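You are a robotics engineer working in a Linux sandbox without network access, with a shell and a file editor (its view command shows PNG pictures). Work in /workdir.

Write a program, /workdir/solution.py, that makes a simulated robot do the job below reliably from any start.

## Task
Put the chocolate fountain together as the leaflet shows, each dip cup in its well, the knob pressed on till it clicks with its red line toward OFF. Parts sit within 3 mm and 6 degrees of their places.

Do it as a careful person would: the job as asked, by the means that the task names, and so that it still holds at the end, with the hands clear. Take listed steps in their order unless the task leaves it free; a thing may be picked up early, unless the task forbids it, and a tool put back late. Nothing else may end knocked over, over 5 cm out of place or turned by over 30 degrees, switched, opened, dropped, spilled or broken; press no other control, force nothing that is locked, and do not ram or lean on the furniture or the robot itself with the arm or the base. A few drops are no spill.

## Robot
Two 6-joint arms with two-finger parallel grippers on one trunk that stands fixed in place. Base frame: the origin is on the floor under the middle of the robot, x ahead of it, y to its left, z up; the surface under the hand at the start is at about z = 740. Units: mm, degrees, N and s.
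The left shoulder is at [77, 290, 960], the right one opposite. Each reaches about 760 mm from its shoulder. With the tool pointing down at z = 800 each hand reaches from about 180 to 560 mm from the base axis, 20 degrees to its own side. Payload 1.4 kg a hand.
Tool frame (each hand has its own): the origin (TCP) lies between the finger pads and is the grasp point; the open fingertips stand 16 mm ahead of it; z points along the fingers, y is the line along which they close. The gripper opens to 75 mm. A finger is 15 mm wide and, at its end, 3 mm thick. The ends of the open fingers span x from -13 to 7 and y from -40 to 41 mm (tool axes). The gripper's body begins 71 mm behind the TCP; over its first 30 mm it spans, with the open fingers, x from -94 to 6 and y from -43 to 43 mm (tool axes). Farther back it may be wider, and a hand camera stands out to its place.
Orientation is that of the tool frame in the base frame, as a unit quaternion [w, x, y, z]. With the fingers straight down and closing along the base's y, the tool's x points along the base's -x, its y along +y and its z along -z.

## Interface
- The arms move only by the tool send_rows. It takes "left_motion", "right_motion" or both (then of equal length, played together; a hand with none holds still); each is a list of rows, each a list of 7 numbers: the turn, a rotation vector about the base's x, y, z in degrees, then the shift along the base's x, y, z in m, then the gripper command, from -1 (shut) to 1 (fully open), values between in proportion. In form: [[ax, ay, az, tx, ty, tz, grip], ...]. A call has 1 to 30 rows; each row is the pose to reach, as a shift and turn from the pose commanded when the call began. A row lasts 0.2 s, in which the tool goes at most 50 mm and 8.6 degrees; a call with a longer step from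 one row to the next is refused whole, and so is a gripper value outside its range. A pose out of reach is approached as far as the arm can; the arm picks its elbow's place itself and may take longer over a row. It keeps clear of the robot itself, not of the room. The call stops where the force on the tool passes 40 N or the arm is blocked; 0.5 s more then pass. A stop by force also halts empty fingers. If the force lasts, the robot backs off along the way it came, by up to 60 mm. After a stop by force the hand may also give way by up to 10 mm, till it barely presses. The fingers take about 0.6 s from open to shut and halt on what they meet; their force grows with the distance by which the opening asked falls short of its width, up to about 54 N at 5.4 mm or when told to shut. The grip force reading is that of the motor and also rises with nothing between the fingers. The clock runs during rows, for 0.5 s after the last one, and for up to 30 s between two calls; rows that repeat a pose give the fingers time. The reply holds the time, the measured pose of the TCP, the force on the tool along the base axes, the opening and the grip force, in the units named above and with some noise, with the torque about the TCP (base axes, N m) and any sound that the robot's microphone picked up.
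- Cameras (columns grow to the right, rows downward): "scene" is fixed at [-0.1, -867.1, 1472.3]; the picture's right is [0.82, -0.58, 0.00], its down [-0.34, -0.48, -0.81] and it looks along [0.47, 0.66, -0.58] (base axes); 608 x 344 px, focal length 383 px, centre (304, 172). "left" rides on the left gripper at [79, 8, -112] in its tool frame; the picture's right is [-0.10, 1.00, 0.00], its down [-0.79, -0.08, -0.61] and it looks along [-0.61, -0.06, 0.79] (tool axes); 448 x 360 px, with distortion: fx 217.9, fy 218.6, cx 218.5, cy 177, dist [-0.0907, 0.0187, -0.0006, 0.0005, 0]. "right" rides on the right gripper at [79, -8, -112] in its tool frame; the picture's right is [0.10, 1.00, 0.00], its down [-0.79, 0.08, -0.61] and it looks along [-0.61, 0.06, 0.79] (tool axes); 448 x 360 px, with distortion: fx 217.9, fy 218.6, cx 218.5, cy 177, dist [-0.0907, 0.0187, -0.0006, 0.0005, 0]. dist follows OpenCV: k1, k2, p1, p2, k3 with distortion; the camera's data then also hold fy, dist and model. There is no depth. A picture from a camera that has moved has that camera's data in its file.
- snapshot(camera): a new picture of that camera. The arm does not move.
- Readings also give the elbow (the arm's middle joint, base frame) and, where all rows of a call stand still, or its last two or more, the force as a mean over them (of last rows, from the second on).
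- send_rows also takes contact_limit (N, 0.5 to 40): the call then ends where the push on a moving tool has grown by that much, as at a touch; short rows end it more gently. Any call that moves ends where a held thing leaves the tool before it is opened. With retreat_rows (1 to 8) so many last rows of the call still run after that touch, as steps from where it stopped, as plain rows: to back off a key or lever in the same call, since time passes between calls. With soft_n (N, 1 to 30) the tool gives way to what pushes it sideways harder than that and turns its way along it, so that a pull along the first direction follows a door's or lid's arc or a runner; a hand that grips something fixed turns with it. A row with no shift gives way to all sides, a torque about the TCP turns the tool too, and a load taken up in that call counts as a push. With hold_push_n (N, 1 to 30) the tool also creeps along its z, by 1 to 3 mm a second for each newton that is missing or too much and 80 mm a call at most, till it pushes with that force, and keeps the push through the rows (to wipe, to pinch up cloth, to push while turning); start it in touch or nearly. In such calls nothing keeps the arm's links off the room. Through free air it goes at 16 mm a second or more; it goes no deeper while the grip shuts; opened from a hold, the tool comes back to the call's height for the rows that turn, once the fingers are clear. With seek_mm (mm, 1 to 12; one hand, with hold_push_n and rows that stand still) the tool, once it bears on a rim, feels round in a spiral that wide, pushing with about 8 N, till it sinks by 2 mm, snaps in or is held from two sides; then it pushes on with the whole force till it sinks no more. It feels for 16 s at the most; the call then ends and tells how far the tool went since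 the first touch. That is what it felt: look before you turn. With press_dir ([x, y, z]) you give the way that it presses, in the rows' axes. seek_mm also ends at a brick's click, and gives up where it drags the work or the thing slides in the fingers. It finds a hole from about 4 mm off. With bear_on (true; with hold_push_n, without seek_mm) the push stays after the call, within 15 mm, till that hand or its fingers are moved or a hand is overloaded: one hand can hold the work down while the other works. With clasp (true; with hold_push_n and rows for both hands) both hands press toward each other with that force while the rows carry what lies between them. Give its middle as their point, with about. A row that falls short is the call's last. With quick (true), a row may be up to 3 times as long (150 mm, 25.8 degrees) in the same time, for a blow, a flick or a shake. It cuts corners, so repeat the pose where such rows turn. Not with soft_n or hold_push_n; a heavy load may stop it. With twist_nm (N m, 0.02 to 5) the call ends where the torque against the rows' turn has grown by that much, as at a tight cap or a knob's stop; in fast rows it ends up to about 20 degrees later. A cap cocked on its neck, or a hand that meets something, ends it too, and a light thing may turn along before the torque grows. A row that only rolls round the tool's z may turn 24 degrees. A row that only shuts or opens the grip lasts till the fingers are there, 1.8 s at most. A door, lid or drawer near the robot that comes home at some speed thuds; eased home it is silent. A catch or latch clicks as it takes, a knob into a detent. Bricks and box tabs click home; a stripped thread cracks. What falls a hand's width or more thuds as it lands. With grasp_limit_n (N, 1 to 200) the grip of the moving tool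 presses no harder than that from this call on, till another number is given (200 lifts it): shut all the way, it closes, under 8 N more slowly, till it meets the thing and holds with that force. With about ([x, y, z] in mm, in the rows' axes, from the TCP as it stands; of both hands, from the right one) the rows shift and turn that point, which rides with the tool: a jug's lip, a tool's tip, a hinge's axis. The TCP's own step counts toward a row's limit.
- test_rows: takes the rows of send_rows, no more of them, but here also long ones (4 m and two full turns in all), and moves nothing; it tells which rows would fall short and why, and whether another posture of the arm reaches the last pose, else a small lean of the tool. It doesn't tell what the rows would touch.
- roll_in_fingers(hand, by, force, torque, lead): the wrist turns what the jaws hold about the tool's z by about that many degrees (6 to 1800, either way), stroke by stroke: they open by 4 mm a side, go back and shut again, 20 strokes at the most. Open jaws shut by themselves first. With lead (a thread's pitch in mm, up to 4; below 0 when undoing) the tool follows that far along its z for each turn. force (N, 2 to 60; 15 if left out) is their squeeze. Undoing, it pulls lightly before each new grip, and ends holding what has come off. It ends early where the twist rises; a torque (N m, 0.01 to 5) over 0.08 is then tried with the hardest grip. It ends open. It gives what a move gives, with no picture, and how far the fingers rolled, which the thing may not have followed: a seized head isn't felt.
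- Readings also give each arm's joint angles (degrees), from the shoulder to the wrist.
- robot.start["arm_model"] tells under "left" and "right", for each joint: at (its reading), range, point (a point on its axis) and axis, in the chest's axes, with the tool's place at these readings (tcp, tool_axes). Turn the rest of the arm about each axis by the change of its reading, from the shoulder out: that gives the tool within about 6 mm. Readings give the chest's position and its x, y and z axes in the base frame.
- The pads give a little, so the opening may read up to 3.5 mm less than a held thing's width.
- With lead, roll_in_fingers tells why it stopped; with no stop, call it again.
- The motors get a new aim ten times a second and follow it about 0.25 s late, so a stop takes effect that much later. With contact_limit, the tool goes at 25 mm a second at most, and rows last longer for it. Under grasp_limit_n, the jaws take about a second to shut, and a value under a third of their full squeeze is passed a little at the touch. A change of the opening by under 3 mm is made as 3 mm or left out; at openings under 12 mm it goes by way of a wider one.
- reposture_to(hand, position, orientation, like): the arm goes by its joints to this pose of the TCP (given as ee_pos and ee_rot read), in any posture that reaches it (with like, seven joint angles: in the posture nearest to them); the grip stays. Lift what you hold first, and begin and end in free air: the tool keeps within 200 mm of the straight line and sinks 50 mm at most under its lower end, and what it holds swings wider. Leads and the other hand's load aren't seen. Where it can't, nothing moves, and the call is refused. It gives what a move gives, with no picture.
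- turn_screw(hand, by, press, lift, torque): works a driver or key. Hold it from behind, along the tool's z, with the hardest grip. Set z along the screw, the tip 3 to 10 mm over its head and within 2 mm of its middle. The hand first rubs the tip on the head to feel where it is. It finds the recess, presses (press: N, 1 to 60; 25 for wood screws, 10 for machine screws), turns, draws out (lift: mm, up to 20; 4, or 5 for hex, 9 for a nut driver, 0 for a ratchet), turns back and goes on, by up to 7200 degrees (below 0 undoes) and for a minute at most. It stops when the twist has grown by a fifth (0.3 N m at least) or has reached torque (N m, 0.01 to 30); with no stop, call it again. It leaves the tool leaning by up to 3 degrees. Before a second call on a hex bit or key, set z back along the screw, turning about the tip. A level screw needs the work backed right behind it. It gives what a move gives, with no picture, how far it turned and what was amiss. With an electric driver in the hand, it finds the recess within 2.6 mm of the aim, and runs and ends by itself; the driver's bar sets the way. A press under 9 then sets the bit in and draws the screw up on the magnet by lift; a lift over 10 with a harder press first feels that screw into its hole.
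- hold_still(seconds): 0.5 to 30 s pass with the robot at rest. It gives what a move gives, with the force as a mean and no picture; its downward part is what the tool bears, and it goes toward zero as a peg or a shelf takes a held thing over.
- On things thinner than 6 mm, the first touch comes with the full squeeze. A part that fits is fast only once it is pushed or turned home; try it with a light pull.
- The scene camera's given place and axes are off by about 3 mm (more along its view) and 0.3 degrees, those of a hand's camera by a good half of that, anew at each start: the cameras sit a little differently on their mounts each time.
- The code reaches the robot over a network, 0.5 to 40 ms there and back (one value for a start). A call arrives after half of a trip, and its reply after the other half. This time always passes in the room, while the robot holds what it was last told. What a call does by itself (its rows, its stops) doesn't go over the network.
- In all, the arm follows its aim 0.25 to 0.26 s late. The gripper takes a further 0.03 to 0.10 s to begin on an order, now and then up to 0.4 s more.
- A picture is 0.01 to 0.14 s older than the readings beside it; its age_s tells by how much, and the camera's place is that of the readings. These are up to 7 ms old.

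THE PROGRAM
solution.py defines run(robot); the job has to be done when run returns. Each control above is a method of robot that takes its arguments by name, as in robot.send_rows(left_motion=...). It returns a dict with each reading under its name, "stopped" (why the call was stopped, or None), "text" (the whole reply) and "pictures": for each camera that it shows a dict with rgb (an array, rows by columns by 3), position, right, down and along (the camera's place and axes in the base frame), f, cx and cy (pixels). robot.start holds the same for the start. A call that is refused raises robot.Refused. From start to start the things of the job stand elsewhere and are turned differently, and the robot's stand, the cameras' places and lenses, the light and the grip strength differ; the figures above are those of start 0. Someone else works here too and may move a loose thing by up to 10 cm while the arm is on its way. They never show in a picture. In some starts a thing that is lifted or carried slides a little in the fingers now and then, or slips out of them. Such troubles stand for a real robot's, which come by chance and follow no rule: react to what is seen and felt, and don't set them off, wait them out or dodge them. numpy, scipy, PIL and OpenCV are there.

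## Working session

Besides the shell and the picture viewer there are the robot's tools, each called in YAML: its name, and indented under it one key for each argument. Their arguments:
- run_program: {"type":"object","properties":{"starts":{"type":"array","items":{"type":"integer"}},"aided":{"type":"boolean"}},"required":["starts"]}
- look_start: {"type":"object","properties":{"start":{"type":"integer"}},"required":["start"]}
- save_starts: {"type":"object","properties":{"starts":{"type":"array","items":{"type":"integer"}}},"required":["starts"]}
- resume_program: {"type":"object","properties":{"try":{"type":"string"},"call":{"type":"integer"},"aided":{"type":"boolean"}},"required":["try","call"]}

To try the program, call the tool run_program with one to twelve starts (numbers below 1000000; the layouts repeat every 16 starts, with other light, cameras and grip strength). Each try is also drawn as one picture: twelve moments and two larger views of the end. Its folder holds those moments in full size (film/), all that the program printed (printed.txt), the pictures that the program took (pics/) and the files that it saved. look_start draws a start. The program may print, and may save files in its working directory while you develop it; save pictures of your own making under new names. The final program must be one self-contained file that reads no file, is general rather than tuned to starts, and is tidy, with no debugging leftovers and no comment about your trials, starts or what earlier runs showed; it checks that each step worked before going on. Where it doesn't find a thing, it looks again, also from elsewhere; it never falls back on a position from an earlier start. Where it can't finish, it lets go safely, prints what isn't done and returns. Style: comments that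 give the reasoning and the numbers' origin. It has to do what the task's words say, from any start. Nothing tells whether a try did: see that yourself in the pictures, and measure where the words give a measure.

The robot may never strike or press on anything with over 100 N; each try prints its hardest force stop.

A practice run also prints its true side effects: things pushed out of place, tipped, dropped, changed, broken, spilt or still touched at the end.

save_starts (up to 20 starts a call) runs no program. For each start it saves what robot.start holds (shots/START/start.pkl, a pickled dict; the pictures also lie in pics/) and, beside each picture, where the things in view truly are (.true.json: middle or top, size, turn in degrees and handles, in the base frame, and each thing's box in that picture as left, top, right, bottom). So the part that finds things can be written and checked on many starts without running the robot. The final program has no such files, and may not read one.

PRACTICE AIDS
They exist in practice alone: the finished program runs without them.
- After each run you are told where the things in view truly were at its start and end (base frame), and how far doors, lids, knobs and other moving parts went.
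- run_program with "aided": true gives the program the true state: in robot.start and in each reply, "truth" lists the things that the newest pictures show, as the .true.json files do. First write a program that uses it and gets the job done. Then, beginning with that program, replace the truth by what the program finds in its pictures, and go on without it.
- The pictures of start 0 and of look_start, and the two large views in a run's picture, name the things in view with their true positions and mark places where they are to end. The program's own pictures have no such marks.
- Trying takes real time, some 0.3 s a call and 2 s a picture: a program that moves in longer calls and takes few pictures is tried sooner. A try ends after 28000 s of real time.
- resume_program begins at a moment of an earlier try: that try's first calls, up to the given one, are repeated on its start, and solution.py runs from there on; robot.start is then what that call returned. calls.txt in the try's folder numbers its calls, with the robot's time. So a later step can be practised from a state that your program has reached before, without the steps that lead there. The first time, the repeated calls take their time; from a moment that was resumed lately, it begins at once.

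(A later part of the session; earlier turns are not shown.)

View /workdir/v/a.png

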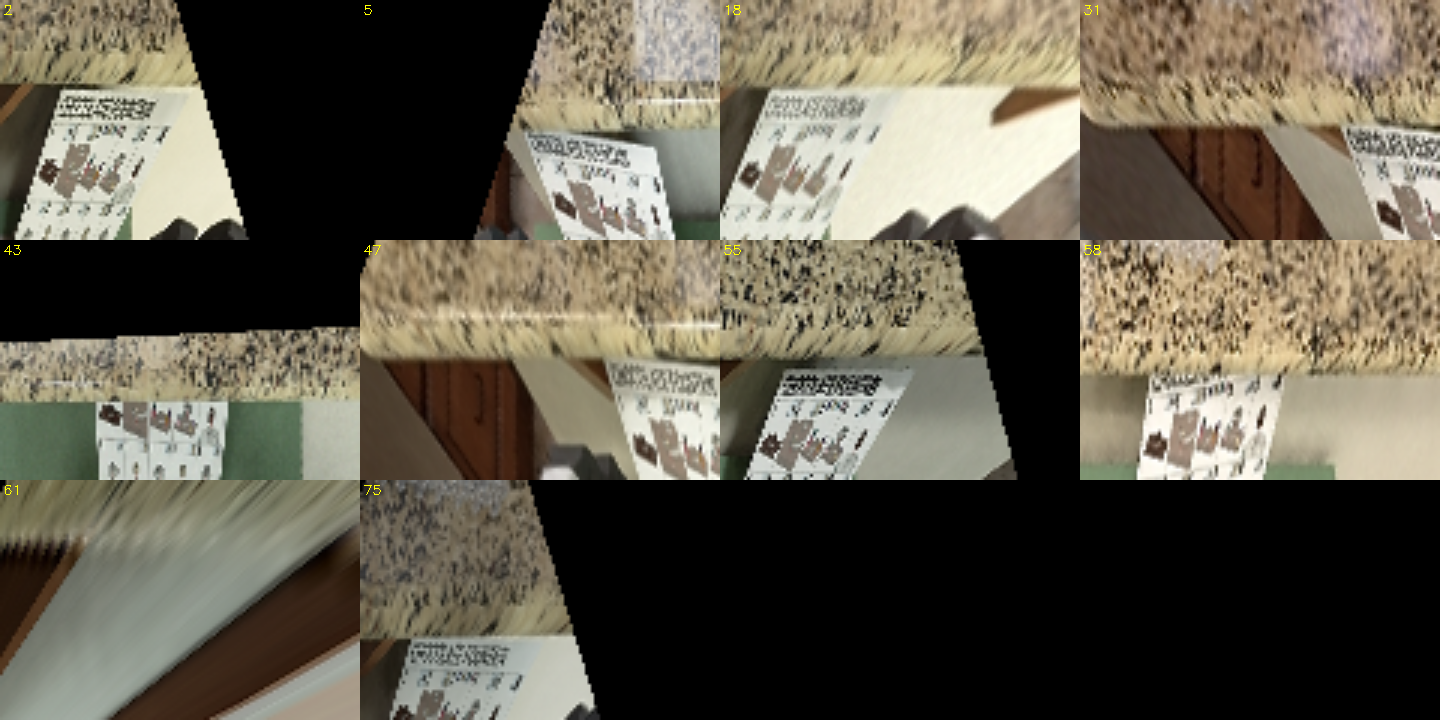

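```bash
cd /workdir; wc -l src/*.py; ls dev | head -100; ls runs | tail -20
```

```text
   163 src/s1_kin.py
   182 src/s2_shapes.py
   111 src/s3_picture.py
   311 src/s4_world.py
   236 src/s5_find.py
   216 src/s6_plan.py
   156 src/s7_arm.py
   612 src/s8_job.py
  1987 total
004_start0_x.pkl
004_start0_xx.pkl
004_start4_x.pkl
004_start4_xx.pkl
F.pkl
an6.py
base0.py
base1.py
base2.py
c1.pkl
c2.pkl
col.pkl
e1.py
e10.py
e11.py
e12.py
e13.py
e14.py
e15.py
e2.py
e3.py
e4.py
e5.py
e6.py
e7.py
e8.py
e9.py
ed.py
fake.py
fit0.py
fit1.py
fit2.py
fit3.py
fit4.py
fit5.py
kin.py
knobviews.pkl
leaf.py
lib.py
o.sh
off.py
p1.py
p2.py
p3.py
p4.py
p5.py
q1.py
q10.py
q11.py
q12.py
q2.py
q3.py
q4.py
q5.py
q6.py
q7.py
q8.py
q9.py
rp.py
sm.py
spy.py
stiff.py
sv.py
t1.py
t10.py
t11.py
t12.py
t13.py
t14.py
t15.py
t16.py
t2.py
t3.py
t4.py
t5.py
t6.py
t7.py
t8.py
t9.py
z1.py
z10.py
z11.py
z12.py
z13.py
z14.py
z15.py
z16.py
z17.py
z18.py
z19.py
z2.py
z20.py
z21.py
z3.py
z4.py
z5.py
z6.py
z7.py
z8.py
z9.py
029_start40
029_start41
029_start42
030_start35
030_start38
030_start40
030_start42
031_start40
031_start42
032_start28
032_start31
032_start37
033_start34
033_start37
033_start38
033_start42
033_start43
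033_start44
033_start45
033_start47
```

```bash
cd /workdir; cat src/s8_job.py
```

```text
# --------------------------------------------------------------------- job

TOWER = ("basin", "long sleeve", "large tier", "short sleeve", "medium tier", "short sleeve", "small tier")
STEPS = ("knob", *WELLS, *TOWER, "auger", "crown")  # the leaflet's order
# Looking poses of the left hand (the right one mirrors them): distance and heading from the
# arm's foot, height and tilt. Together they cover all of the table that is in reach.
SURVEY = ((270, -50, 1020, 5), (270, -5, 1020, 5), (270, 40, 1020, 5),
          (440, 30, 1050, 25), (440, -5, 1050, 25), (440, -40, 1050, 25))
VIEW_CHANGES = ((0, 0, 0, 0), (40, 15, -20, 10), (-20, -10, 30, 5))
REST = (280, 35, 1040, 15)
# By about so much (mm, degrees) an arm errs anew in a posture far from those seen, and the light base is nudged.
ARM_JUMPS = np.diag([3.0, 3.0, 3.0, 1.0, 1.0, 1.0])
BASE_JUMPS = np.diag([4.0, 4.0, 0.0, 0.0, 0.0, 1.5])[[0, 1, 5]]
NARROW = 6.0  # nearly shut fingers hide the least of the picture

# Which hand carries a part, its tilt and headings (degrees); where to if not to the seat, and how tipped.
Move = collections.namedtuple("Move", "side tilt take_heading leave_heading stop_over tip", defaults=[0.0])


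def spiral(count, stretch):
    """Offsets that start at nothing and evenly fill ever more of an ellipse, each far from the one before."""
    return np.array([stretch @ about_z(137.5 * step)[:2, 0] * np.sqrt(step / count) for step in range(count)])


class Job:
    def __init__(self, robot):
        self.arms = Arms(robot, ("base", "holder", "leaflet") + STEPS)
        self.world = self.arms.world
        self.parts = self.world.things[3:]
        self.base = self.world["base"]
        self.table = None  # for each cell of the area, how surely it is bare table
        self.move = None   # the one last planned
        self.astray = False  # whether the base fitted badly when it was last in view
        self.excused = None  # the part for which that has been looked into
        self.view_changes = itertools.cycle(VIEW_CHANGES)

    # ---- looking

    def polar_pose(self, side, radius, heading, height, tilt):
        heading = heading if side == "left" else -heading
        place = self.arms.chains[side].foot * [1, 1, 0] + about_z(heading) @ [radius, 0, height]
        return Pose(place, tool_axes(heading, tilt))

    def held(self, side):
        return next((thing for thing in self.world.known() if thing.carrier == side), None)

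    def way(self, side, goal):
        load = self.held(side)
        balls = hand_balls(round(max(self.arms.gap(side), self.arms.opening[side])))
        if load:
            balls = np.vstack([balls, load_balls(load.kind, self.world.hand(side).inverse() @ self.world.pose(load))])
        legs = Planner(self.world, [load], opposite(side)).route(side, goal, balls)
        if legs is None:
            raise Unable("no way is clear")
        return legs

    def travel(self, side, goal):
        self.arms.follow({side: self.way(side, goal)})

    def rest(self, side):
        pose = self.polar_pose(side, *REST)
        if np.linalg.norm(self.world.hand(side).p - pose.p) > 25:
            self.travel(side, pose)

    def look_around(self):
        """Pictures of the whole table, from those looking poses that are clear; each time from somewhat elsewhere."""
        pictures, planner, change = [], Planner(self.world), next(self.view_changes)
        self.arms.opening = dict.fromkeys(SIDES, NARROW)
        # The hands sweep the same way, so that they never both reach for the middle.
        for views in zip(SURVEY, SURVEY[2::-1] + SURVEY[:2:-1]):
            poses = {side: self.polar_pose(side, *np.add(view, change)) for side, view in zip(SIDES, views)}
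            poses = {side: pose if planner.pose_cost(side, [pose], hand_balls(NARROW)) < 40
                     else self.polar_pose(side, *REST) for side, pose in poses.items()}
            self.arms.follow({side: self.way(side, pose) for side, pose in poses.items()}, stride=45.0)
            pictures += [self.arms.picture(side) for side in SIDES]
        self.arms.follow({side: self.way(side, self.polar_pose(side, *REST)) for side in SIDES}, stride=45.0)
        return pictures

    def survey(self):
        """Find all things. Without the base nothing can be done, and the others that stand tall must be kept clear of."""
        pictures = []
        for _ in VIEW_CHANGES:
            pictures += self.look_around()
            for side in SIDES:
                own = [picture for picture in pictures if picture.side == side]
                self.arms.table_hue[side] = table_hue(self.world, own)
                for picture in own:
                    picture.label(self.arms.table_hue[side])
            find_all(self.world, pictures)
            self.arms.note(self.arms.reply)
            if all(thing.anchor for thing in self.world.things[:3]):
                break
        if self.base.anchor is None:
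            raise Unable("the fountain's base is nowhere to be seen")
        self.take_stock(pictures)
        # The counter doesn't reach over the auger's holder; corbels carry it from 70 mm behind its edge.
        edge, holder = counter_edge(self.arms.robot.start["pictures"]["scene"]), self.world["holder"]
        edge = max(edge, holder.anchor.p[0] if holder.anchor else 0.0) - 5
        print("counter", edge)  #dbg
        self.world.overhang = (Block((600, 2000, 50), Pose([edge + 300, 0, COUNTER_Z - 4])),
                               Block((400, 2000, 80), Pose([edge + 270, 0, COUNTER_Z - 80])))

    def take_stock(self, pictures):
        """What follows from the things just found."""
        auger, holder, knob = (self.world[name] for name in ("auger", "holder", "knob"))
        if auger.anchor is None and holder.anchor:
            self.world.put(auger, Pose(IN_HOLDER), [1.5, 1.5, 0, 1, 1, 0], holder)
        for picture in pictures if knob.anchor and knob.carrier is None else ():
            self.read_mark(picture, knob)
        self.table = colour_map(self.world, pictures, "table", 0)

    def look_again(self):
        """Look over the table anew, for what has been moved or dropped."""
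        world = self.world
        print("  MISSING", [thing.name for thing in self.parts if thing.anchor is None])  #dbg
        for side in SIDES:
            self.rest(side)
        pictures = self.look_around()
        fit = match_each(world, pictures)
        for thing in world.things[:3]:
            if thing.anchor is None or fit.length(thing) > 50 and fit.share(thing) < 0.35 or thing is self.base and self.astray:
                print("  MOVED", thing.name, fit.share(thing))  #dbg
                find_square_thing(world, pictures, thing)
                match_each(world, pictures, [thing] if thing.anchor else [], rough=True)
        for part in self.parts:
            if part.anchor and part.name != "auger" and fit.length(part) > 25 and fit.share(part) < 0.25:
                print("  MOVED", part.name, fit.share(part), fit.length(part))  #dbg
                if part.carrier is None:
                    part.anchor = None
        find_round_parts(world, pictures, [part for part in self.parts if part.anchor is None and part.name != "auger"])
        match_each(world, pictures)
        self.astray = False
        self.take_stock(pictures)
        self.arms.note(self.arms.reply)

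    def look(self, sides, part, pictures=None):
        """Refine everything from a picture of each of these hands. Returns how well the part fits."""
        world = self.world
        pictures = pictures or [self.arms.picture(side) for side in sides]
        suspects = [*((side, ARM_JUMPS) for side in sides), (self.base, BASE_JUMPS)]
        if part.carrier in SIDES:  # it may have slid or swung since the last look
            world.loosen(part.slot, 0.5 * world.grip_doubt(part))
            suspects.append((part, 4 * world.grip_doubt(part)))
        fit = world.track(pictures, suspects)
        debug(self, pictures, fit, part)  #dbg
        if fit.length(self.base) > 50:
            self.astray = fit.share(self.base) < 0.3
        for picture in pictures:
            if part.name == "knob":
                self.read_mark(picture, part)
            for other in self.parts:
                if (other.anchor and other.carrier is None and fit.length(other) and fit.share(other) < 0.4
                        and vacant(world, picture, other)):
                    print("  VACANT", other.name, fit.share(other))  #dbg
                    find_round_parts(world, [picture], [other])
        return fit.share(part)

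    def check_base(self, part):
        if self.astray and self.excused is not part:
            self.excused = part
            raise Astray("the base is not where it was seen")

    def look_at_loose(self, side, part):
        """Look at a part on the table, which may have been pushed a little since it was seen."""
        picture, expected = self.arms.picture(side), self.world.pose(part).p
        if part.name != "auger":
            places = AREA.reshape(-1, 3)
            found = sightings(self.world, picture, part.kind, places[np.linalg.norm(places - expected, axis=1) < 35])
            print("  sightings", [(place - expected, round(score, 2)) for place, score in found])  #dbg
            if found and np.linalg.norm(found[0][0] - expected) > 5:
                self.world.put(part, Pose(found[0][0], self.world.pose(part).R), 3 * ON_TABLE)
            self.world.loosen(part.slot, ON_TABLE)
        self.look([side], part, [picture])

    def read_mark(self, picture, knob):
        """Refine the direction of the knob's red line, in the knob's frame, if the picture shows its top."""
        reading = red_line(picture, self.world.camera(picture), self.world.pose(knob))
        if reading:
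            angle, doubt = reading
            print("  mark %.1f +- %.1f" % reading, "to base %.1f" % wrap(bearing(self.world.pose(knob).R @ about_z(angle)[:, 0]) - bearing(self.world.pose(self.base).R[:, 1])))  #dbg
            if knob.mark is not None and abs(wrap(angle - knob.mark[0])) < 3 * np.hypot(doubt, knob.mark[1]):
                share = knob.mark[1]**2 / (knob.mark[1]**2 + doubt**2)
                angle, doubt = knob.mark[0] + share * wrap(angle - knob.mark[0]), doubt * np.sqrt(share)
            knob.mark = angle, doubt

    # ---- seats

    def seat(self, part):
        """The part's place in the base's frame."""
        if part.name == "knob":
            return np.array([SHAFT_X, 0.0, 26.5])
        if part.name in WELLS:
            return np.array([*WELLS[part.name], 12.0])
        if part.name == "auger":
            return np.array([HOUSING_X, 0.0, HOUSING_TOP - SPIGOT])
        below = [other for other in self.parts[:self.parts.index(part)] if other.name in TOWER]
        return np.array([HOUSING_X, 0.0, HOUSING_TOP - SPIGOT + sum(other.kind.height - SPIGOT for other in below)])

    def depth(self, part):
        """How far the part goes down from its first touch to its seat."""
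        return {"knob": 11.0, "auger": 210.0, "crown": 22.0}.get(part.name, 14.0 if part.name in WELLS else SPIGOT)

    def lift(self, part):
        """How far the part has to go straight up to be clear of where it stands."""
        return 70.0 if part.name == "auger" else 25.0

    def needed_turn(self, part):
        """Degrees by which the part has to be turned; None if it is the same all round."""
        if part.name != "knob" or part.mark is None:
            return None
        line = self.world.pose(part).R @ about_z(part.mark[0])[:, 0]
        return bearing(self.world.pose(self.base).R[:, 1]) - bearing(line)  # OFF lies along the base's y

    # ---- choosing

    def plan(self, part):
        """How to bring the part to its seat, or first to a place on the table from where that goes better."""
        kind, auger = part.kind, part.name == "auger"
        planner = Planner(self.world, [part, self.world["holder"]] if auger else [part])
        here = Site(kind, self.world.pose(part).p, taking_gap(kind), self.lift(part))
        seat = Site(kind, self.world.pose(self.base).to_world(self.seat(part)), leaving_gap(kind), self.depth(part) + 15)
        take, leave = planner.grasp_costs(here), planner.grasp_costs(seat)
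        needed = self.needed_turn(part)
        steps = np.arange(len(HEADINGS))
        allowed = np.zeros(len(steps)) if needed is None else HOPELESS * (steps != round(needed / 10) % len(steps))

        def offer(site, costs, totals, further):
            step = (pair_costs(take, costs) + totals).argmin()
            side, angles = best_pair(take, costs, step)
            if needed is not None and site is seat:
                angles[2] = angles[1] + needed
            cost, *angles = planner.polish((here, site), side, angles, rigid=needed is not None)
            return cost + totals[step] + further, Move(side, *angles, None if site is seat else site.place)

        offers = [offer(seat, leave, allowed, 0.0)]
        print("  direct", round(offers[0][0], 1), "take", take.min((1, 2)), "leave", leave.min((1, 2)))  #dbg
        detour = 20.0
        if offers[0][0] > min(BARRED, take.min() + leave.min() + detour) and not auger:
            for place in self.free_places(part, here.place, seat.place):
                site = here._replace(place=place)
                over = planner.grasp_costs(site)
                second = pair_costs(over, leave)
                offers.append(offer(site, over, [(second + np.roll(allowed, -step)).min() for step in steps], detour))
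        cost, move = min(offers, key=lambda offer: offer[0])
        print("  plan", round(cost, 1), move.side, np.array(move[1:4]), move.stop_over)  #dbg
        if cost > BARRED:
            raise Unable("no grasp is in reach and clear of other things")
        return move

    def replan(self, part, move, put_down):
        """The same for a part that is in the hand already, as it now lies between the fingers."""
        side, world, auger = part.carrier, self.world, part.name == "auger"
        planner, gap = Planner(world, [part, world["holder"]] if auger else [part]), leaving_gap(part.kind)
        seat = Site(part.kind, world.pose(self.base).to_world(self.seat(part)), gap, self.depth(part) + 15)
        moves = [move._replace(leave_heading=heading, stop_over=None) for heading in range(0, 360, 5)]
        offers = [] if put_down else [(planner.site_cost(seat, side, self.over_seat(part, move, 0)), move) for move in moves]
        places = [world.pose(world["holder"]).to_world(IN_HOLDER)] if auger else self.free_places(part, seat.place, seat.place)
        # A part that has slid or swung far may have to be let go from a few mm up, or tipped; it rights itself.
        for drop, tip in itertools.product((0, 6, 15), (0,) if auger else (0, 15, -15, 30, -30)):
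            if any(cost < (BARRED if drop or tip else BARRED / 4) for cost, _ in offers):
                break
            for place, move in itertools.product(places, moves[::2]):
< truncated lines 265-330 >
..._back(side)
            part.anchor = None
            raise Unable("the fingers did not close on it")
        local = world.hand(side).inverse() @ world.pose(part)
        print("  local", local.to_world(part.kind.grip_height * UP) - GRIP_POINT, local.R[:, 2])  #dbg
        local.p[1] -= local.to_world(part.kind.grip_height * UP)[1]  # the jaws centre it
        world.put(part, local, np.zeros(6), side)
        world.loosen(part.slot, 1.5 * world.grip_doubt(part))
        part.mark = part.mark and (part.mark[0], np.hypot(part.mark[1], 1.0))  # the jaws may have turned it a little
        arms.line(side, world.hand(side).shifted(self.lift(part) * UP))
        self.look([side], part)

    def hand_for(self, part, side, place, heading, tip=0.0):
        """The hand's pose that has the held part at the place: upright, or so tipped about the jaws' line."""
        hand = self.world.hand(side)
        local = hand.inverse() @ self.world.pose(part)
        up = hand.R @ local.R[:, 2]
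        axes = turn(unit(np.cross(up, UP)) * np.degrees(np.arccos(np.clip(up[2], -1, 1)))) @ hand.R
        axes = about_z(heading + 90 - bearing(axes[:, 1])) @ axes @ turn([0.0, tip, 0.0])
        return Pose(place - axes @ local.p, axes)

    def watch(self, part, move, unlike):
        """Bring the free hand to where it sees the held part's foot, along another line than `unlike`.

        One camera tells a part's distance only by its size. Returns the new line of sight, or None.
        """
        side, world, target = opposite(move.side), self.world, self.world.pose(part).p
        self.arms.opening[side] = NARROW
        way_down = [world.joints_for(move.side, self.over_seat(part, move, height))
                    for height in np.linspace(0, self.depth(part) + 15, 4)]
        planner = Planner(world, (), move.side, way_down)
        offers = []
        for cost, pose in planner.viewpoints(side, target, hand_balls(NARROW)):
            eye = (pose @ world.mounts[side]).p
            sight = unit(target - eye)
            if not world.hidden(target[None] - 30 * sight, eye, world.solids([part]))[0]:
                offers.append((cost + 20 * (unit(sight[:2]) @ unit(unlike[:2]))**2 + 20 * abs(sight[2] + 0.6), pose, sight))
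        for cost, pose, sight in sorted(offers, key=lambda offer: offer[0])[:10]:
            try:
                print("  watch", round(cost), pose.p, sight, unlike)  #dbg
                self.travel(side, pose)
                return sight
            except Unable:
                continue
        return None

    def off_seat(self, part):
        """How far the part's foot is from its seat."""
        return self.world.pose(part).p - self.world.pose(self.base).to_world(self.seat(part))

    def over_seat(self, part, move, height, aside=(0.0, 0.0)):
        """The hand's pose that has the held part so high over its seat."""
        needed, world = self.needed_turn(part), self.world
        heading = move.leave_heading if needed is None else bearing(world.hand(move.side).R[:, 1]) - 90 + needed
        return self.hand_for(part, move.side, world.pose(self.base).to_world(self.seat(part)) + [*aside, height], heading)

    def check_room(self, part, pose):
        """A part that has swung in the fingers is set upright by tilting the hand, which may then not fit in."""
        if Planner(self.world, [part]).pose_cost(part.carrier, [pose], hand_balls(leaving_gap(part.kind))) > 4 * BARRED:
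            raise Unable("there is no room for the hand as it holds it")

    def line_up(self, part, move, eyes):
        """Hold the part just over its first touch."""
        height = self.depth(part) + 4
        for _ in range(3):
            self.arms.line(move.side, self.over_seat(part, move, height))
            self.look(eyes, part)
            self.check_room(part, self.over_seat(part, move, 0))
            if np.linalg.norm(self.off_seat(part) - height * UP) < 2.5:
                break

    def feel_in(self, part, move, asides):
        """Dip the held part at each of these offsets from its seat, till it goes in. Returns whether it did.

        The arm is so soft that a part which lands on a rim bears on it with a few newtons
        only. The readings tell that, as the hand stays high.
        """
        arms, side, depth = self.arms, move.side, self.depth(part)
        for aside in asides:
            arms.line(side, self.over_seat(part, move, depth + 3, aside))
            a = self.off_seat(part)  #dbg
            arms.line(side, self.over_seat(part, move, depth - 8, aside), 5.0, free=False)
            print("  dip", aside, a, self.off_seat(part), arms.reply[side + "_force"])  #dbg
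            if self.off_seat(part)[2] < depth - 3:
                return True
        return False

    def slide_on(self, knob, move):
        """Rest the knob on the shaft's end and slide it to and fro, ever farther out, till it drops on. Returns whether it did.

        Its bore has less play than the hand can be placed to. A little twisting keeps it from sticking.
        """
        arms, world, side, depth = self.arms, self.world, move.side, self.depth(knob)
        touch = Pose(world.pose(self.base).to_world(self.seat(knob)) + depth * UP)
        grip, point = touch.inverse() @ self.over_seat(knob, move, depth), world.hand(side).to_local(world.pose(knob).p)
        outward = about_z(bearing(touch.p - arms.chains[side].foot))
        poses = [touch.twisted([*outward @ [step / 13 - 4.5, 5.5 * (abs(step % 16 - 8) / 4 - 1), 0], 0, 0, 5 * np.sin(step * np.pi / 3)]) @ grip
                 for step in range(129)]
        arms.line(side, poses[0].shifted(4 * UP))
        arms.press(side, world.joints_for(side, poses[0]), point, 2.5)
        for first in range(0, 128, 8):
            print("  stroke", self.off_seat(knob) @ outward, arms.reply[side + "_force"])  #dbg
            if self.off_seat(knob)[2] < depth - 4:
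                break
            arms.rub(side, poses[first:first + 9], point, 2.5)
        return self.off_seat(knob)[2] < depth - 4

    def lower(self, part, move, eyes):
        """Take a part that has entered its seat all the way down. Returns whether it got there."""
        self.arms.line(move.side, self.over_seat(part, move, -2, self.off_seat(part)[:2] / 2), 5.0, free=False)
        self.look(eyes, part)
        print("  down", self.off_seat(part), self.arms.reply[move.side + "_force"])  #dbg
        return self.off_seat(part)[2] < 4.5

    def sink_auger(self, auger, move, eyes):
        """Lower the auger through the tower, in steps so short that it bears lightly on what it meets.

        Its foot may catch on the ledge at each joint. It is then lifted off that and tried a little aside.
        """
        arms, side, asides = self.arms, move.side, iter(spiral(24, 4.0 * np.eye(2)))
        aside = next(asides)
        for step in itertools.count():
            height = max(self.off_seat(auger)[2] - 13, -4)
            arms.line(side, self.over_seat(auger, move, height, aside), 8.0, free=False)
            reached = self.off_seat(auger)[2]
            print("  sink", round(height, 1), aside, self.off_seat(auger), round(self.world.pose(auger).lean(), 1), arms.reply[side + "_force"])  #dbg
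            if reached < 3.5:
                return True
            if reached > height + 7:
                aside = next(asides, None)
                if aside is None:
                    return False
                arms.line(side, self.over_seat(auger, move, reached + 5, aside))
            if step % 2:
                self.look(eyes, auger)

    def press_knob(self, knob, move):
        """Press ever harder till it clicks. Such fits take up to 25 N; some of the push is lost to the joints' friction."""
        arms, world, side = self.arms, self.world, move.side
        q, point = world.q[side], world.hand(side).to_local(world.pose(knob).p)
        for force in (8, 14, 20, 26, 32):
            if not arms.clicked:
                arms.press(side, q, point, force)
                print("  press", force, self.off_seat(knob), arms.reply[side + "_force"])  #dbg
        arms.press(side, world.q[side], point, 0.0)
        self.look([side], knob)
        if not arms.clicked:
            raise Unable("it did not click")

    def let_go(self, part, side):
        """Open, draw back, and return a picture of the part."""
        self.arms.fingers(side, leaving_gap(part.kind))
        self.draw_back(side)
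        return self.arms.picture(side)

    def draw_back(self, side):
        """Take the open fingers off a part: back and up, as far as that is in reach."""
        hand = self.world.hand(side)
        goals = hover_pose(hand), hand.shifted(-60 * hand.R[:, 2]), hand.shifted(-35 * hand.R[:, 2])
        self.arms.line(side, max(goals, key=lambda goal: min(self.arms.chains[side].margin(self.world.joints_for(side, goal)), 0)))

    def check_seat(self, part, pictures):
        """Let the part's estimate go free, and see whether it stays in the seat. If not, it counts as loose again."""
        world, seated = self.world, part.anchor
        world.match(pictures, [thing for thing in world.known() if thing is not part])
        share = world.refit(pictures, part, [seated], [2, 2, 2, 3, 3, 0])
        if share < 0.6:
            share = world.refit(pictures, part, [seated.shifted(lift * UP) for lift in (0, 4, 8, 12)], [3, 3, 2, 8, 8, 0])
        print("  check", round(share, 2), self.off_seat(part), round(world.local(part).lean(), 1))  #dbg
        if share < 0.3:
            part.anchor = part.carrier = None
        elif np.linalg.norm(self.off_seat(part)) > 4 or world.local(part).lean() > 6:
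            world.put(part, world.pose(part), [1.5, 1.5, 1.5, 3, 3, 0])
        else:
            world.put(part, seated, [0.6, 0.6, 0.4, 0.4, 0.4, 0], self.base)
        if part.carrier is None:
            raise Unable("it did not stay in its seat")

    def put_on(self, part, move):
        world, side, self.arms.clicked = self.world, move.side, False
        self.check_room(part, self.over_seat(part, move, 0))
        self.travel(side, self.over_seat(part, move, self.depth(part) + 15))
        eyes, sight = [side], world.hand(side).R[:, 2] - world.hand(side).R[:, 0]
        self.look(eyes, part)
        self.check_base(part)
        # The aim goes round in a spiral, in case the estimate is off. That is drawn out
        # along the camera's line of sight, where the estimate is worst.
        tries = spiral(20, about_z(bearing(sight))[:2, :2] * [5.0, 2.2]).reshape(-1, 2, 2)
        for count, asides in enumerate(tries[:3] if part.name == "knob" else tries):
            # The other hand helps to look at the auger's far-off foot, and wherever a try has failed.
            for _ in range(2 * (count == 0) if part.name == "auger" else count == 1):
                sight = self.watch(part, move, sight)
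                if sight is None:
                    break
                eyes = SIDES
                world.loosen(part.slot, 2 * world.grip_doubt(part))
                self.look(eyes, part)
            self.check_room(part, self.over_seat(part, move, 0))
            self.line_up(part, move, eyes)
            entered = self.slide_on(part, move) if part.name == "knob" else self.feel_in(part, move, asides)
            if entered and (part.name == "auger" or self.lower(part, move, eyes) or self.arms.clicked):
                break
        else:
            raise Unable("it would not go into its seat")
        if part.name == "knob":
            self.press_knob(part, move)
        if part.name == "auger":
            self.sink_auger(part, move, eyes)
        world.put(part, Pose(self.seat(part), about_z(bearing((world.pose(self.base).inverse() @ world.pose(part)).R[:, 0]))),
                  np.zeros(6), self.base)
        picture = self.let_go(part, side)
        self.check_seat(part, [picture])
        self.look([side], part, [picture])

    def set_down(self, part, move):
        arms, world, side = self.arms, self.world, move.side

        def over_place(height):
            return self.hand_for(part, side, move.stop_over + height * UP, move.leave_heading, move.tip)

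        self.check_room(part, over_place(0))
        self.travel(side, over_place(self.lift(part)))
        self.look([side], part)
        self.check_room(part, over_place(0))
        for height in (self.lift(part) - 12, -2):
            arms.line(side, over_place(height), 5.0, free=False)
        pose = world.pose(part)
        if part.name == "auger":
            world.put(part, Pose(IN_HOLDER), [1.5, 1.5, 0, 1, 1, 0], world["holder"])
        else:
            world.put(part, Pose([*pose.p[:2], TABLE_Z], about_z(bearing(pose.R[:, 0]))), 1.5 * ON_TABLE)
        self.look([side], part, [self.let_go(part, side)])

    def fit(self, part):
        """Bring the part to its seat. After two failures it starts afresh: it puts the part down and looks again."""
        failures, reason = 0, "it did not get to its seat"
        for _ in range(12):
            print(part.name, self.arms.reply["clock"])  #dbg
            try:
                if part.carrier in SIDES:
                    self.move = self.replan(part, self.move, put_down=failures >= 2)
                else:
                    if part.anchor is None or failures >= 2:
                        failures = 0
                        self.look_again()
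                    if part.anchor is None:
                        raise Unable("it is nowhere to be seen")
                    self.move = self.plan(part)
                    self.rest(opposite(self.move.side))
                    self.take(part, self.move)
                (self.put_on if self.move.stop_over is None else self.set_down)(part, self.move)
            except Unable as trouble:
                failures, reason = failures + 1 + isinstance(trouble, Astray), trouble
                print("  UNABLE", trouble)  #dbg
                if part.carrier in SIDES and not self.gripping(part, part.carrier):
                    dropped(self, part)  #dbg
                    part.anchor = part.carrier = None
            if part.carrier is self.base:
                return
        raise Unable(f"the {part.name}: {reason}")

    def stand_clear(self):
        """Put down what is still held, and take both hands away."""
        for side in SIDES:
            try:
                part = self.held(side)
                if part:
                    self.set_down(part, self.replan(part, self.move, put_down=True))
                self.rest(side)
            except Unable as trouble:
                print(f"The {side} hand could not be taken clear: {trouble}.")


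def run(robot):
    job = Job(robot)
    try:
        job.survey()
        for part in job.parts:
            checkpoint(job, part)  #dbg
            job.fit(part)
    except Unable as trouble:
        print(f"Stopped at {trouble}. Not in place:", ", ".join(part.name for part in job.parts if part.carrier is not job.base))
    job.stand_clear()
```

```bash
cd /workdir; cat src/s7_arm.py
```

```text
# -------------------------------------------------------------------- arms

class Unable(Exception):
    """A step can't be done as things are; the message says why."""


class Astray(Unable):
    """The room is no longer as it was seen."""


def opposite(side):
    return SIDES[side == "left"]


def read_pose(reply, side):
    w, x, y, z = reply[f"{side}_ee_rot"]
    return Pose(reply[f"{side}_ee_pos"], Rotation.from_quat([x, y, z, w]).as_matrix())


class Arms:
    """Moves the hands to true poses, and takes their pictures."""

    # Degrees by which friction leaves each joint behind its command, and over which
    # travel that builds up after a reversal; both fitted to the readings of short moves.
    LAG, SLACK = np.array([0.14, 0.33, 0.22, 0.3, 0.25, 0.14]), 0.2
    STIFFNESS = np.array([80.0, 80.0, 80.0, 10.0, 10.0, 10.0])  # N m per radian, from the force readings

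    def __init__(self, robot, names):
        self.robot, self.reply = robot, robot.start
        chest = np.array(robot.start["chest position"], float)
        self.chains = {side: Chain(chest + [60.0, y, 0.0]) for side, y in zip(SIDES, (300.0, -300.0))}
        self.aim = {side: read_pose(self.reply, side) for side in SIDES}
        mounts = {side: self.aim[side].inverse() @ camera_pose(robot.start["pictures"][side]) for side in SIDES}
        self.world = World(self.chains, mounts, names)
        self.opening = dict.fromkeys(SIDES, 75.0)
        self.lag = {side: np.zeros(6) for side in SIDES}
        self.table_hue = {}
        self.clicked = False
        self.note(robot.start)

    def note(self, reply):
        self.reply = reply
        self.clicked |= any(sound in str(reply.get("heard")) for sound in ("snap", "click"))
        for side in SIDES:
            self.world.q[side] = self.chains[side].solve(read_pose(reply, side))

    def gap(self, side):
        return self.reply[f"{side}_finger_gap"]

    def commands(self, side, q, legs, stride):
        """Poses to command, one a row, that take the joints from q along the legs; and where they should end."""
        chain, lag = self.chains[side], self.lag[side]
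        poses = [self.aim[side]]
        for leg in legs:
            path = np.array([q, *map(chain.eased, leg)])
            steps = [chain.pose(a).twist_to(chain.pose(b)) for a, b in zip(path, path[1:])]
            # Near its full reach the elbow is truly up to 30 degrees from its reading. That gap closes at only
            # 5 degrees a second, and the hand strays by centimetres meanwhile, so it must change more slowly still.
            bends = path[:, 2] - chain.STRAIGHT
            drifts = np.abs(np.diff(np.hypot(bends, 32.0) - bends))
            rows = np.r_[0, np.cumsum([max(np.linalg.norm(step[:3]) / stride, np.linalg.norm(step[3:]) / 6.0, drift / 0.7, 1e-6)
                                       for step, drift in zip(steps, drifts)])]
            # A first short step takes up the slack; the leg eases out so that its corner isn't cut.
            marks = np.linspace(0, rows[-1], int(np.ceil(rows[-1])) + 1)
            marks = np.r_[0.15 * marks[1], marks[1:-1], rows[-1] - 0.25 * marks[1], rows[-1]]
            for mark in marks:
                target = np.array([np.interp(mark, rows, angles) for angles in path.T])
                lag += (self.LAG * np.sign(target - q) - lag) * (1 - np.exp(-np.abs(target - q) / self.SLACK))
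                q, pose = target, chain.pose(target + lag)
                step = poses[-1].twist_to(pose)
                count = int(max(np.linalg.norm(step[:3]) / 48, np.linalg.norm(step[3:]) / 8.3)) + 1
                poses += [poses[-1].twisted(step * (i + 1) / count) for i in range(count)]
        return poses[1:], q

    def send(self, poses, **options):
        """Play rows for one hand or both. Returns whether they ran to their end."""
        count = max(map(len, poses.values()))
        poses = {side: rows + rows[-1:] * (count - len(rows)) for side, rows in poses.items()}
        for first in range(0, count, 30):
            motions = {f"{side}_motion": [[*twist[3:].tolist(), *(twist[:3] / 1000).tolist(), self.opening[side] / 37.5 - 1]
                                          for twist in map(self.aim[side].twist_to, rows[first:first + 30])]
                       for side, rows in poses.items()}
            try:
                self.note(self.robot.send_rows(**motions, **options))
            except self.robot.Refused as refusal:
                raise Unable(f"a move was refused: {refusal}") from refusal
            if self.reply["stopped"] or any("out of reach" in key for key in self.reply):
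                print("STOP", self.reply["stopped"], [k for k in self.reply if "reach" in k])  #dbg
                self.aim.update({side: read_pose(self.reply, side) for side in poses})
                return False
            self.aim.update({side: rows[first:first + 30][-1] for side, rows in poses.items()})
        return True

    def follow(self, legs, stride=35.0, free=True):
        """Take each hand in `legs` along its legs, at `stride` mm a row."""
        plans = {side: self.commands(side, self.world.q[side], path, stride) for side, path in legs.items() if path}
        if plans and not self.send({side: poses for side, (poses, _) in plans.items()}):
            raise Unable("the arm was stopped on its way")
        for side, (_, q) in plans.items() if free else ():
            # What is left is sag under a load, or an aim that a stop has shifted: aim off by part of it next time.
            miss = self.chains[side].pose(q).twist_to(read_pose(self.reply, side))
            self.aim[side] = self.aim[side].twisted(0.25 * miss)

    def line(self, side, goal, stride=15.0, free=True):
        """Straight to the goal."""
        start = self.world.hand(side)
        twist = start.twist_to(goal)
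        shares = np.linspace(0, 1, int(np.linalg.norm(twist) / 10) + 2)[1:]
        leg = [self.world.joints_for(side, start.twisted(twist * share)) for share in shares]
        if self.chains[side].margin(self.chains[side].eased(leg[-1])) < -6 or leg[-1][2] < -10:
            raise Unable("a place is out of reach")
        self.follow({side: [leg]}, stride, free)

    def settle(self, side, goal, point, tolerance, stride=15.0):
        """Go to the goal, and correct till the readings put `point` (tool frame) that near its place."""
        for count in range(3):
            self.line(side, goal, stride)
            twist = self.world.hand(side).twist_to(goal)
            miss = self.world.hand(side).to_world(point) - goal.to_world(point)
            if np.linalg.norm(miss * [1, 1, 0.5]) < tolerance and np.linalg.norm(twist[3:]) < 1.0:
                break
        print("  settle", count + 1, miss, twist[3:])  #dbg

    def bearing_down(self, side, q, point, force):
        """The joint angles to command so that, with the arm held at q, `point` (tool frame) presses straight down."""
        chain = self.chains[side]
        heights = np.array([chain.pose(q + np.degrees(1e-4) * joint).to_world(point)[2] for joint in np.eye(6)])
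        levers = (heights - chain.pose(q).to_world(point)[2]) / 1e-4 / 1000
        return q - np.degrees(force * levers / self.STIFFNESS)

    def press(self, side, q, point, force):
        twist = self.aim[side].twist_to(self.chains[side].pose(self.bearing_down(side, q, point, force)))
        count = int(max(np.linalg.norm(twist[:3]) / 10, np.linalg.norm(twist[3:]) / 2)) + 1
        self.send({side: [self.aim[side].twisted(twist * min(1, (i + 1) / count)) for i in range(count + 1)]})

    def rub(self, side, poses, point, force):
        """Go slowly through these poses while `point` presses down on something."""
        path = [self.bearing_down(side, self.world.joints_for(side, pose), point, force) for pose in poses]
        self.send({side: self.commands(side, path[0], [path[1:]], 1.4)[0]})

    def fingers(self, side, opening, **options):
        self.opening[side] = float(opening)
        self.send({side: [self.aim[side]]}, **options)

    def picture(self, side):
        data = self.robot.snapshot(camera=side)["pictures"][side]
        mount = self.world.mounts[side]
        self.world.q[side] = self.chains[side].solve(camera_pose(data) @ mount.inverse())
        picture = Picture(data, side, self.world.q[side], self.gap(side), mount)
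        other = opposite(side)
        picture.blank_hand(self.world.hand(other).inverse() @ self.world.camera(picture), self.gap(other))
        if side in self.table_hue:
            picture.label(self.table_hue[side])
        return picture
```

```bash
cd /workdir; sed -n 262,335p src/s8_job.py
```

```text
            if any(cost < (BARRED if drop or tip else BARRED / 4) for cost, _ in offers):
                break
            for place, move in itertools.product(places, moves[::2]):
                place = place + (drop + part.kind.radius * np.sin(np.radians(abs(tip)))) * UP
                pose = self.hand_for(part, side, place, move.leave_heading, tip)
                offers.append((planner.site_cost(Site(part.kind, place, gap, self.lift(part)), side, pose) + 100,
                               move._replace(stop_over=place, tip=tip)))
        cost, move = min(offers, default=(HOPELESS, None), key=lambda offer: offer[0])
        print("  replan", round(cost, 1), move)  #dbg
        if cost > BARRED:
            raise Unable("it can't be put anywhere as it is held")
        return move

    def free_places(self, part, here, seat):
        """A few places of bare table, well apart, that make for a short way."""
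        bare = cv2.distanceTransform((self.table > 0.5).astype(np.uint8), cv2.DIST_L2, 5) * CELL
        places = AREA[::5, ::5][bare[::5, ::5] > part.kind.radius + 12]
        room = np.min([solid.distance(pose.to_local(places + 5 * UP)) for solid, pose in self.world.solids([part])], axis=0)
        reaches = np.array([np.linalg.norm((places - chain.foot)[:, :2], axis=1) for chain in self.arms.chains.values()])
        costs = (np.linalg.norm(places - here, axis=1) + np.linalg.norm(places - seat, axis=1)) / 10
        costs += np.maximum(0, 60 - room + part.kind.radius) + np.maximum(0, reaches.min(0) - 420) / 3
        costs += np.maximum(0, reaches.max(0) - 520) / 8
        costs[room < part.kind.radius + 15] = np.inf
        if self.astray:  # it may be anywhere within 100 mm
            costs += 10 * np.maximum(0.0, 280 + part.kind.radius - np.linalg.norm(places - self.world.pose(self.base).p, axis=1))
        chosen = []
        while len(chosen) < 8 and costs.min(initial=np.inf) < np.inf:
            chosen.append(places[costs.argmin()])
            costs[np.linalg.norm(places - chosen[-1], axis=1) < 55] = np.inf
        return chosen

    # ---- handling

    def gripping(self, part, side):
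        """Whether the jaws stand at the part's width. The pads give by up to 3.5 mm."""
        return -5.5 < self.arms.gap(side) - part.kind.width < 3.0

    def take(self, part, move):
        arms, world, side = self.arms, self.world, move.side

        def grasp():
            middle = world.pose(part).to_world(part.kind.grip_height * UP)
            return grasp_pose(part.kind, middle - part.kind.grip_height * UP, move.take_heading, move.tilt)

        planned, needed = grasp(), self.needed_turn(part)
        arms.opening[side] = taking_gap(part.kind)
        self.travel(side, hover_pose(planned))
        self.look_at_loose(side, part)
        self.check_base(part)
        if part.anchor is None or np.linalg.norm(grasp().p - planned.p) > 12:
            raise Unable("it is not where it was seen")
        if part.name == "knob" and (needed is None or abs(wrap(self.needed_turn(part) - needed)) > 8):
            raise Unable("its red line was not seen, or not rightly")
        for _ in range(3):
            arms.settle(side, grasp(), GRIP_POINT, 2.0)
            self.look([side], part)
            if part.anchor is None:
                self.draw_back(side)
                raise Unable("it has gone from between the fingers")
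            miss = np.linalg.norm(world.hand(side).p - grasp().p)
            if miss < 5.0:
                break
        if 2.0 < miss < 5.0:
            arms.settle(side, grasp(), GRIP_POINT, 1.5)
        arms.fingers(side, 0.0, grasp_limit_n=10 if part.name in WELLS else 200)  # a cup cracks at 25 N
        print("  gap", arms.gap(side), arms.reply[side + "_gripper_force"])  #dbg
        if not self.gripping(part, side):
            arms.fingers(side, taking_gap(part.kind))
            self.draw_back(side)
            part.anchor = None
            raise Unable("the fingers did not close on it")
        local = world.hand(side).inverse() @ world.pose(part)
        print("  local", local.to_world(part.kind.grip_height * UP) - GRIP_POINT, local.R[:, 2])  #dbg
        local.p[1] -= local.to_world(part.kind.grip_height * UP)[1]  # the jaws centre it
```

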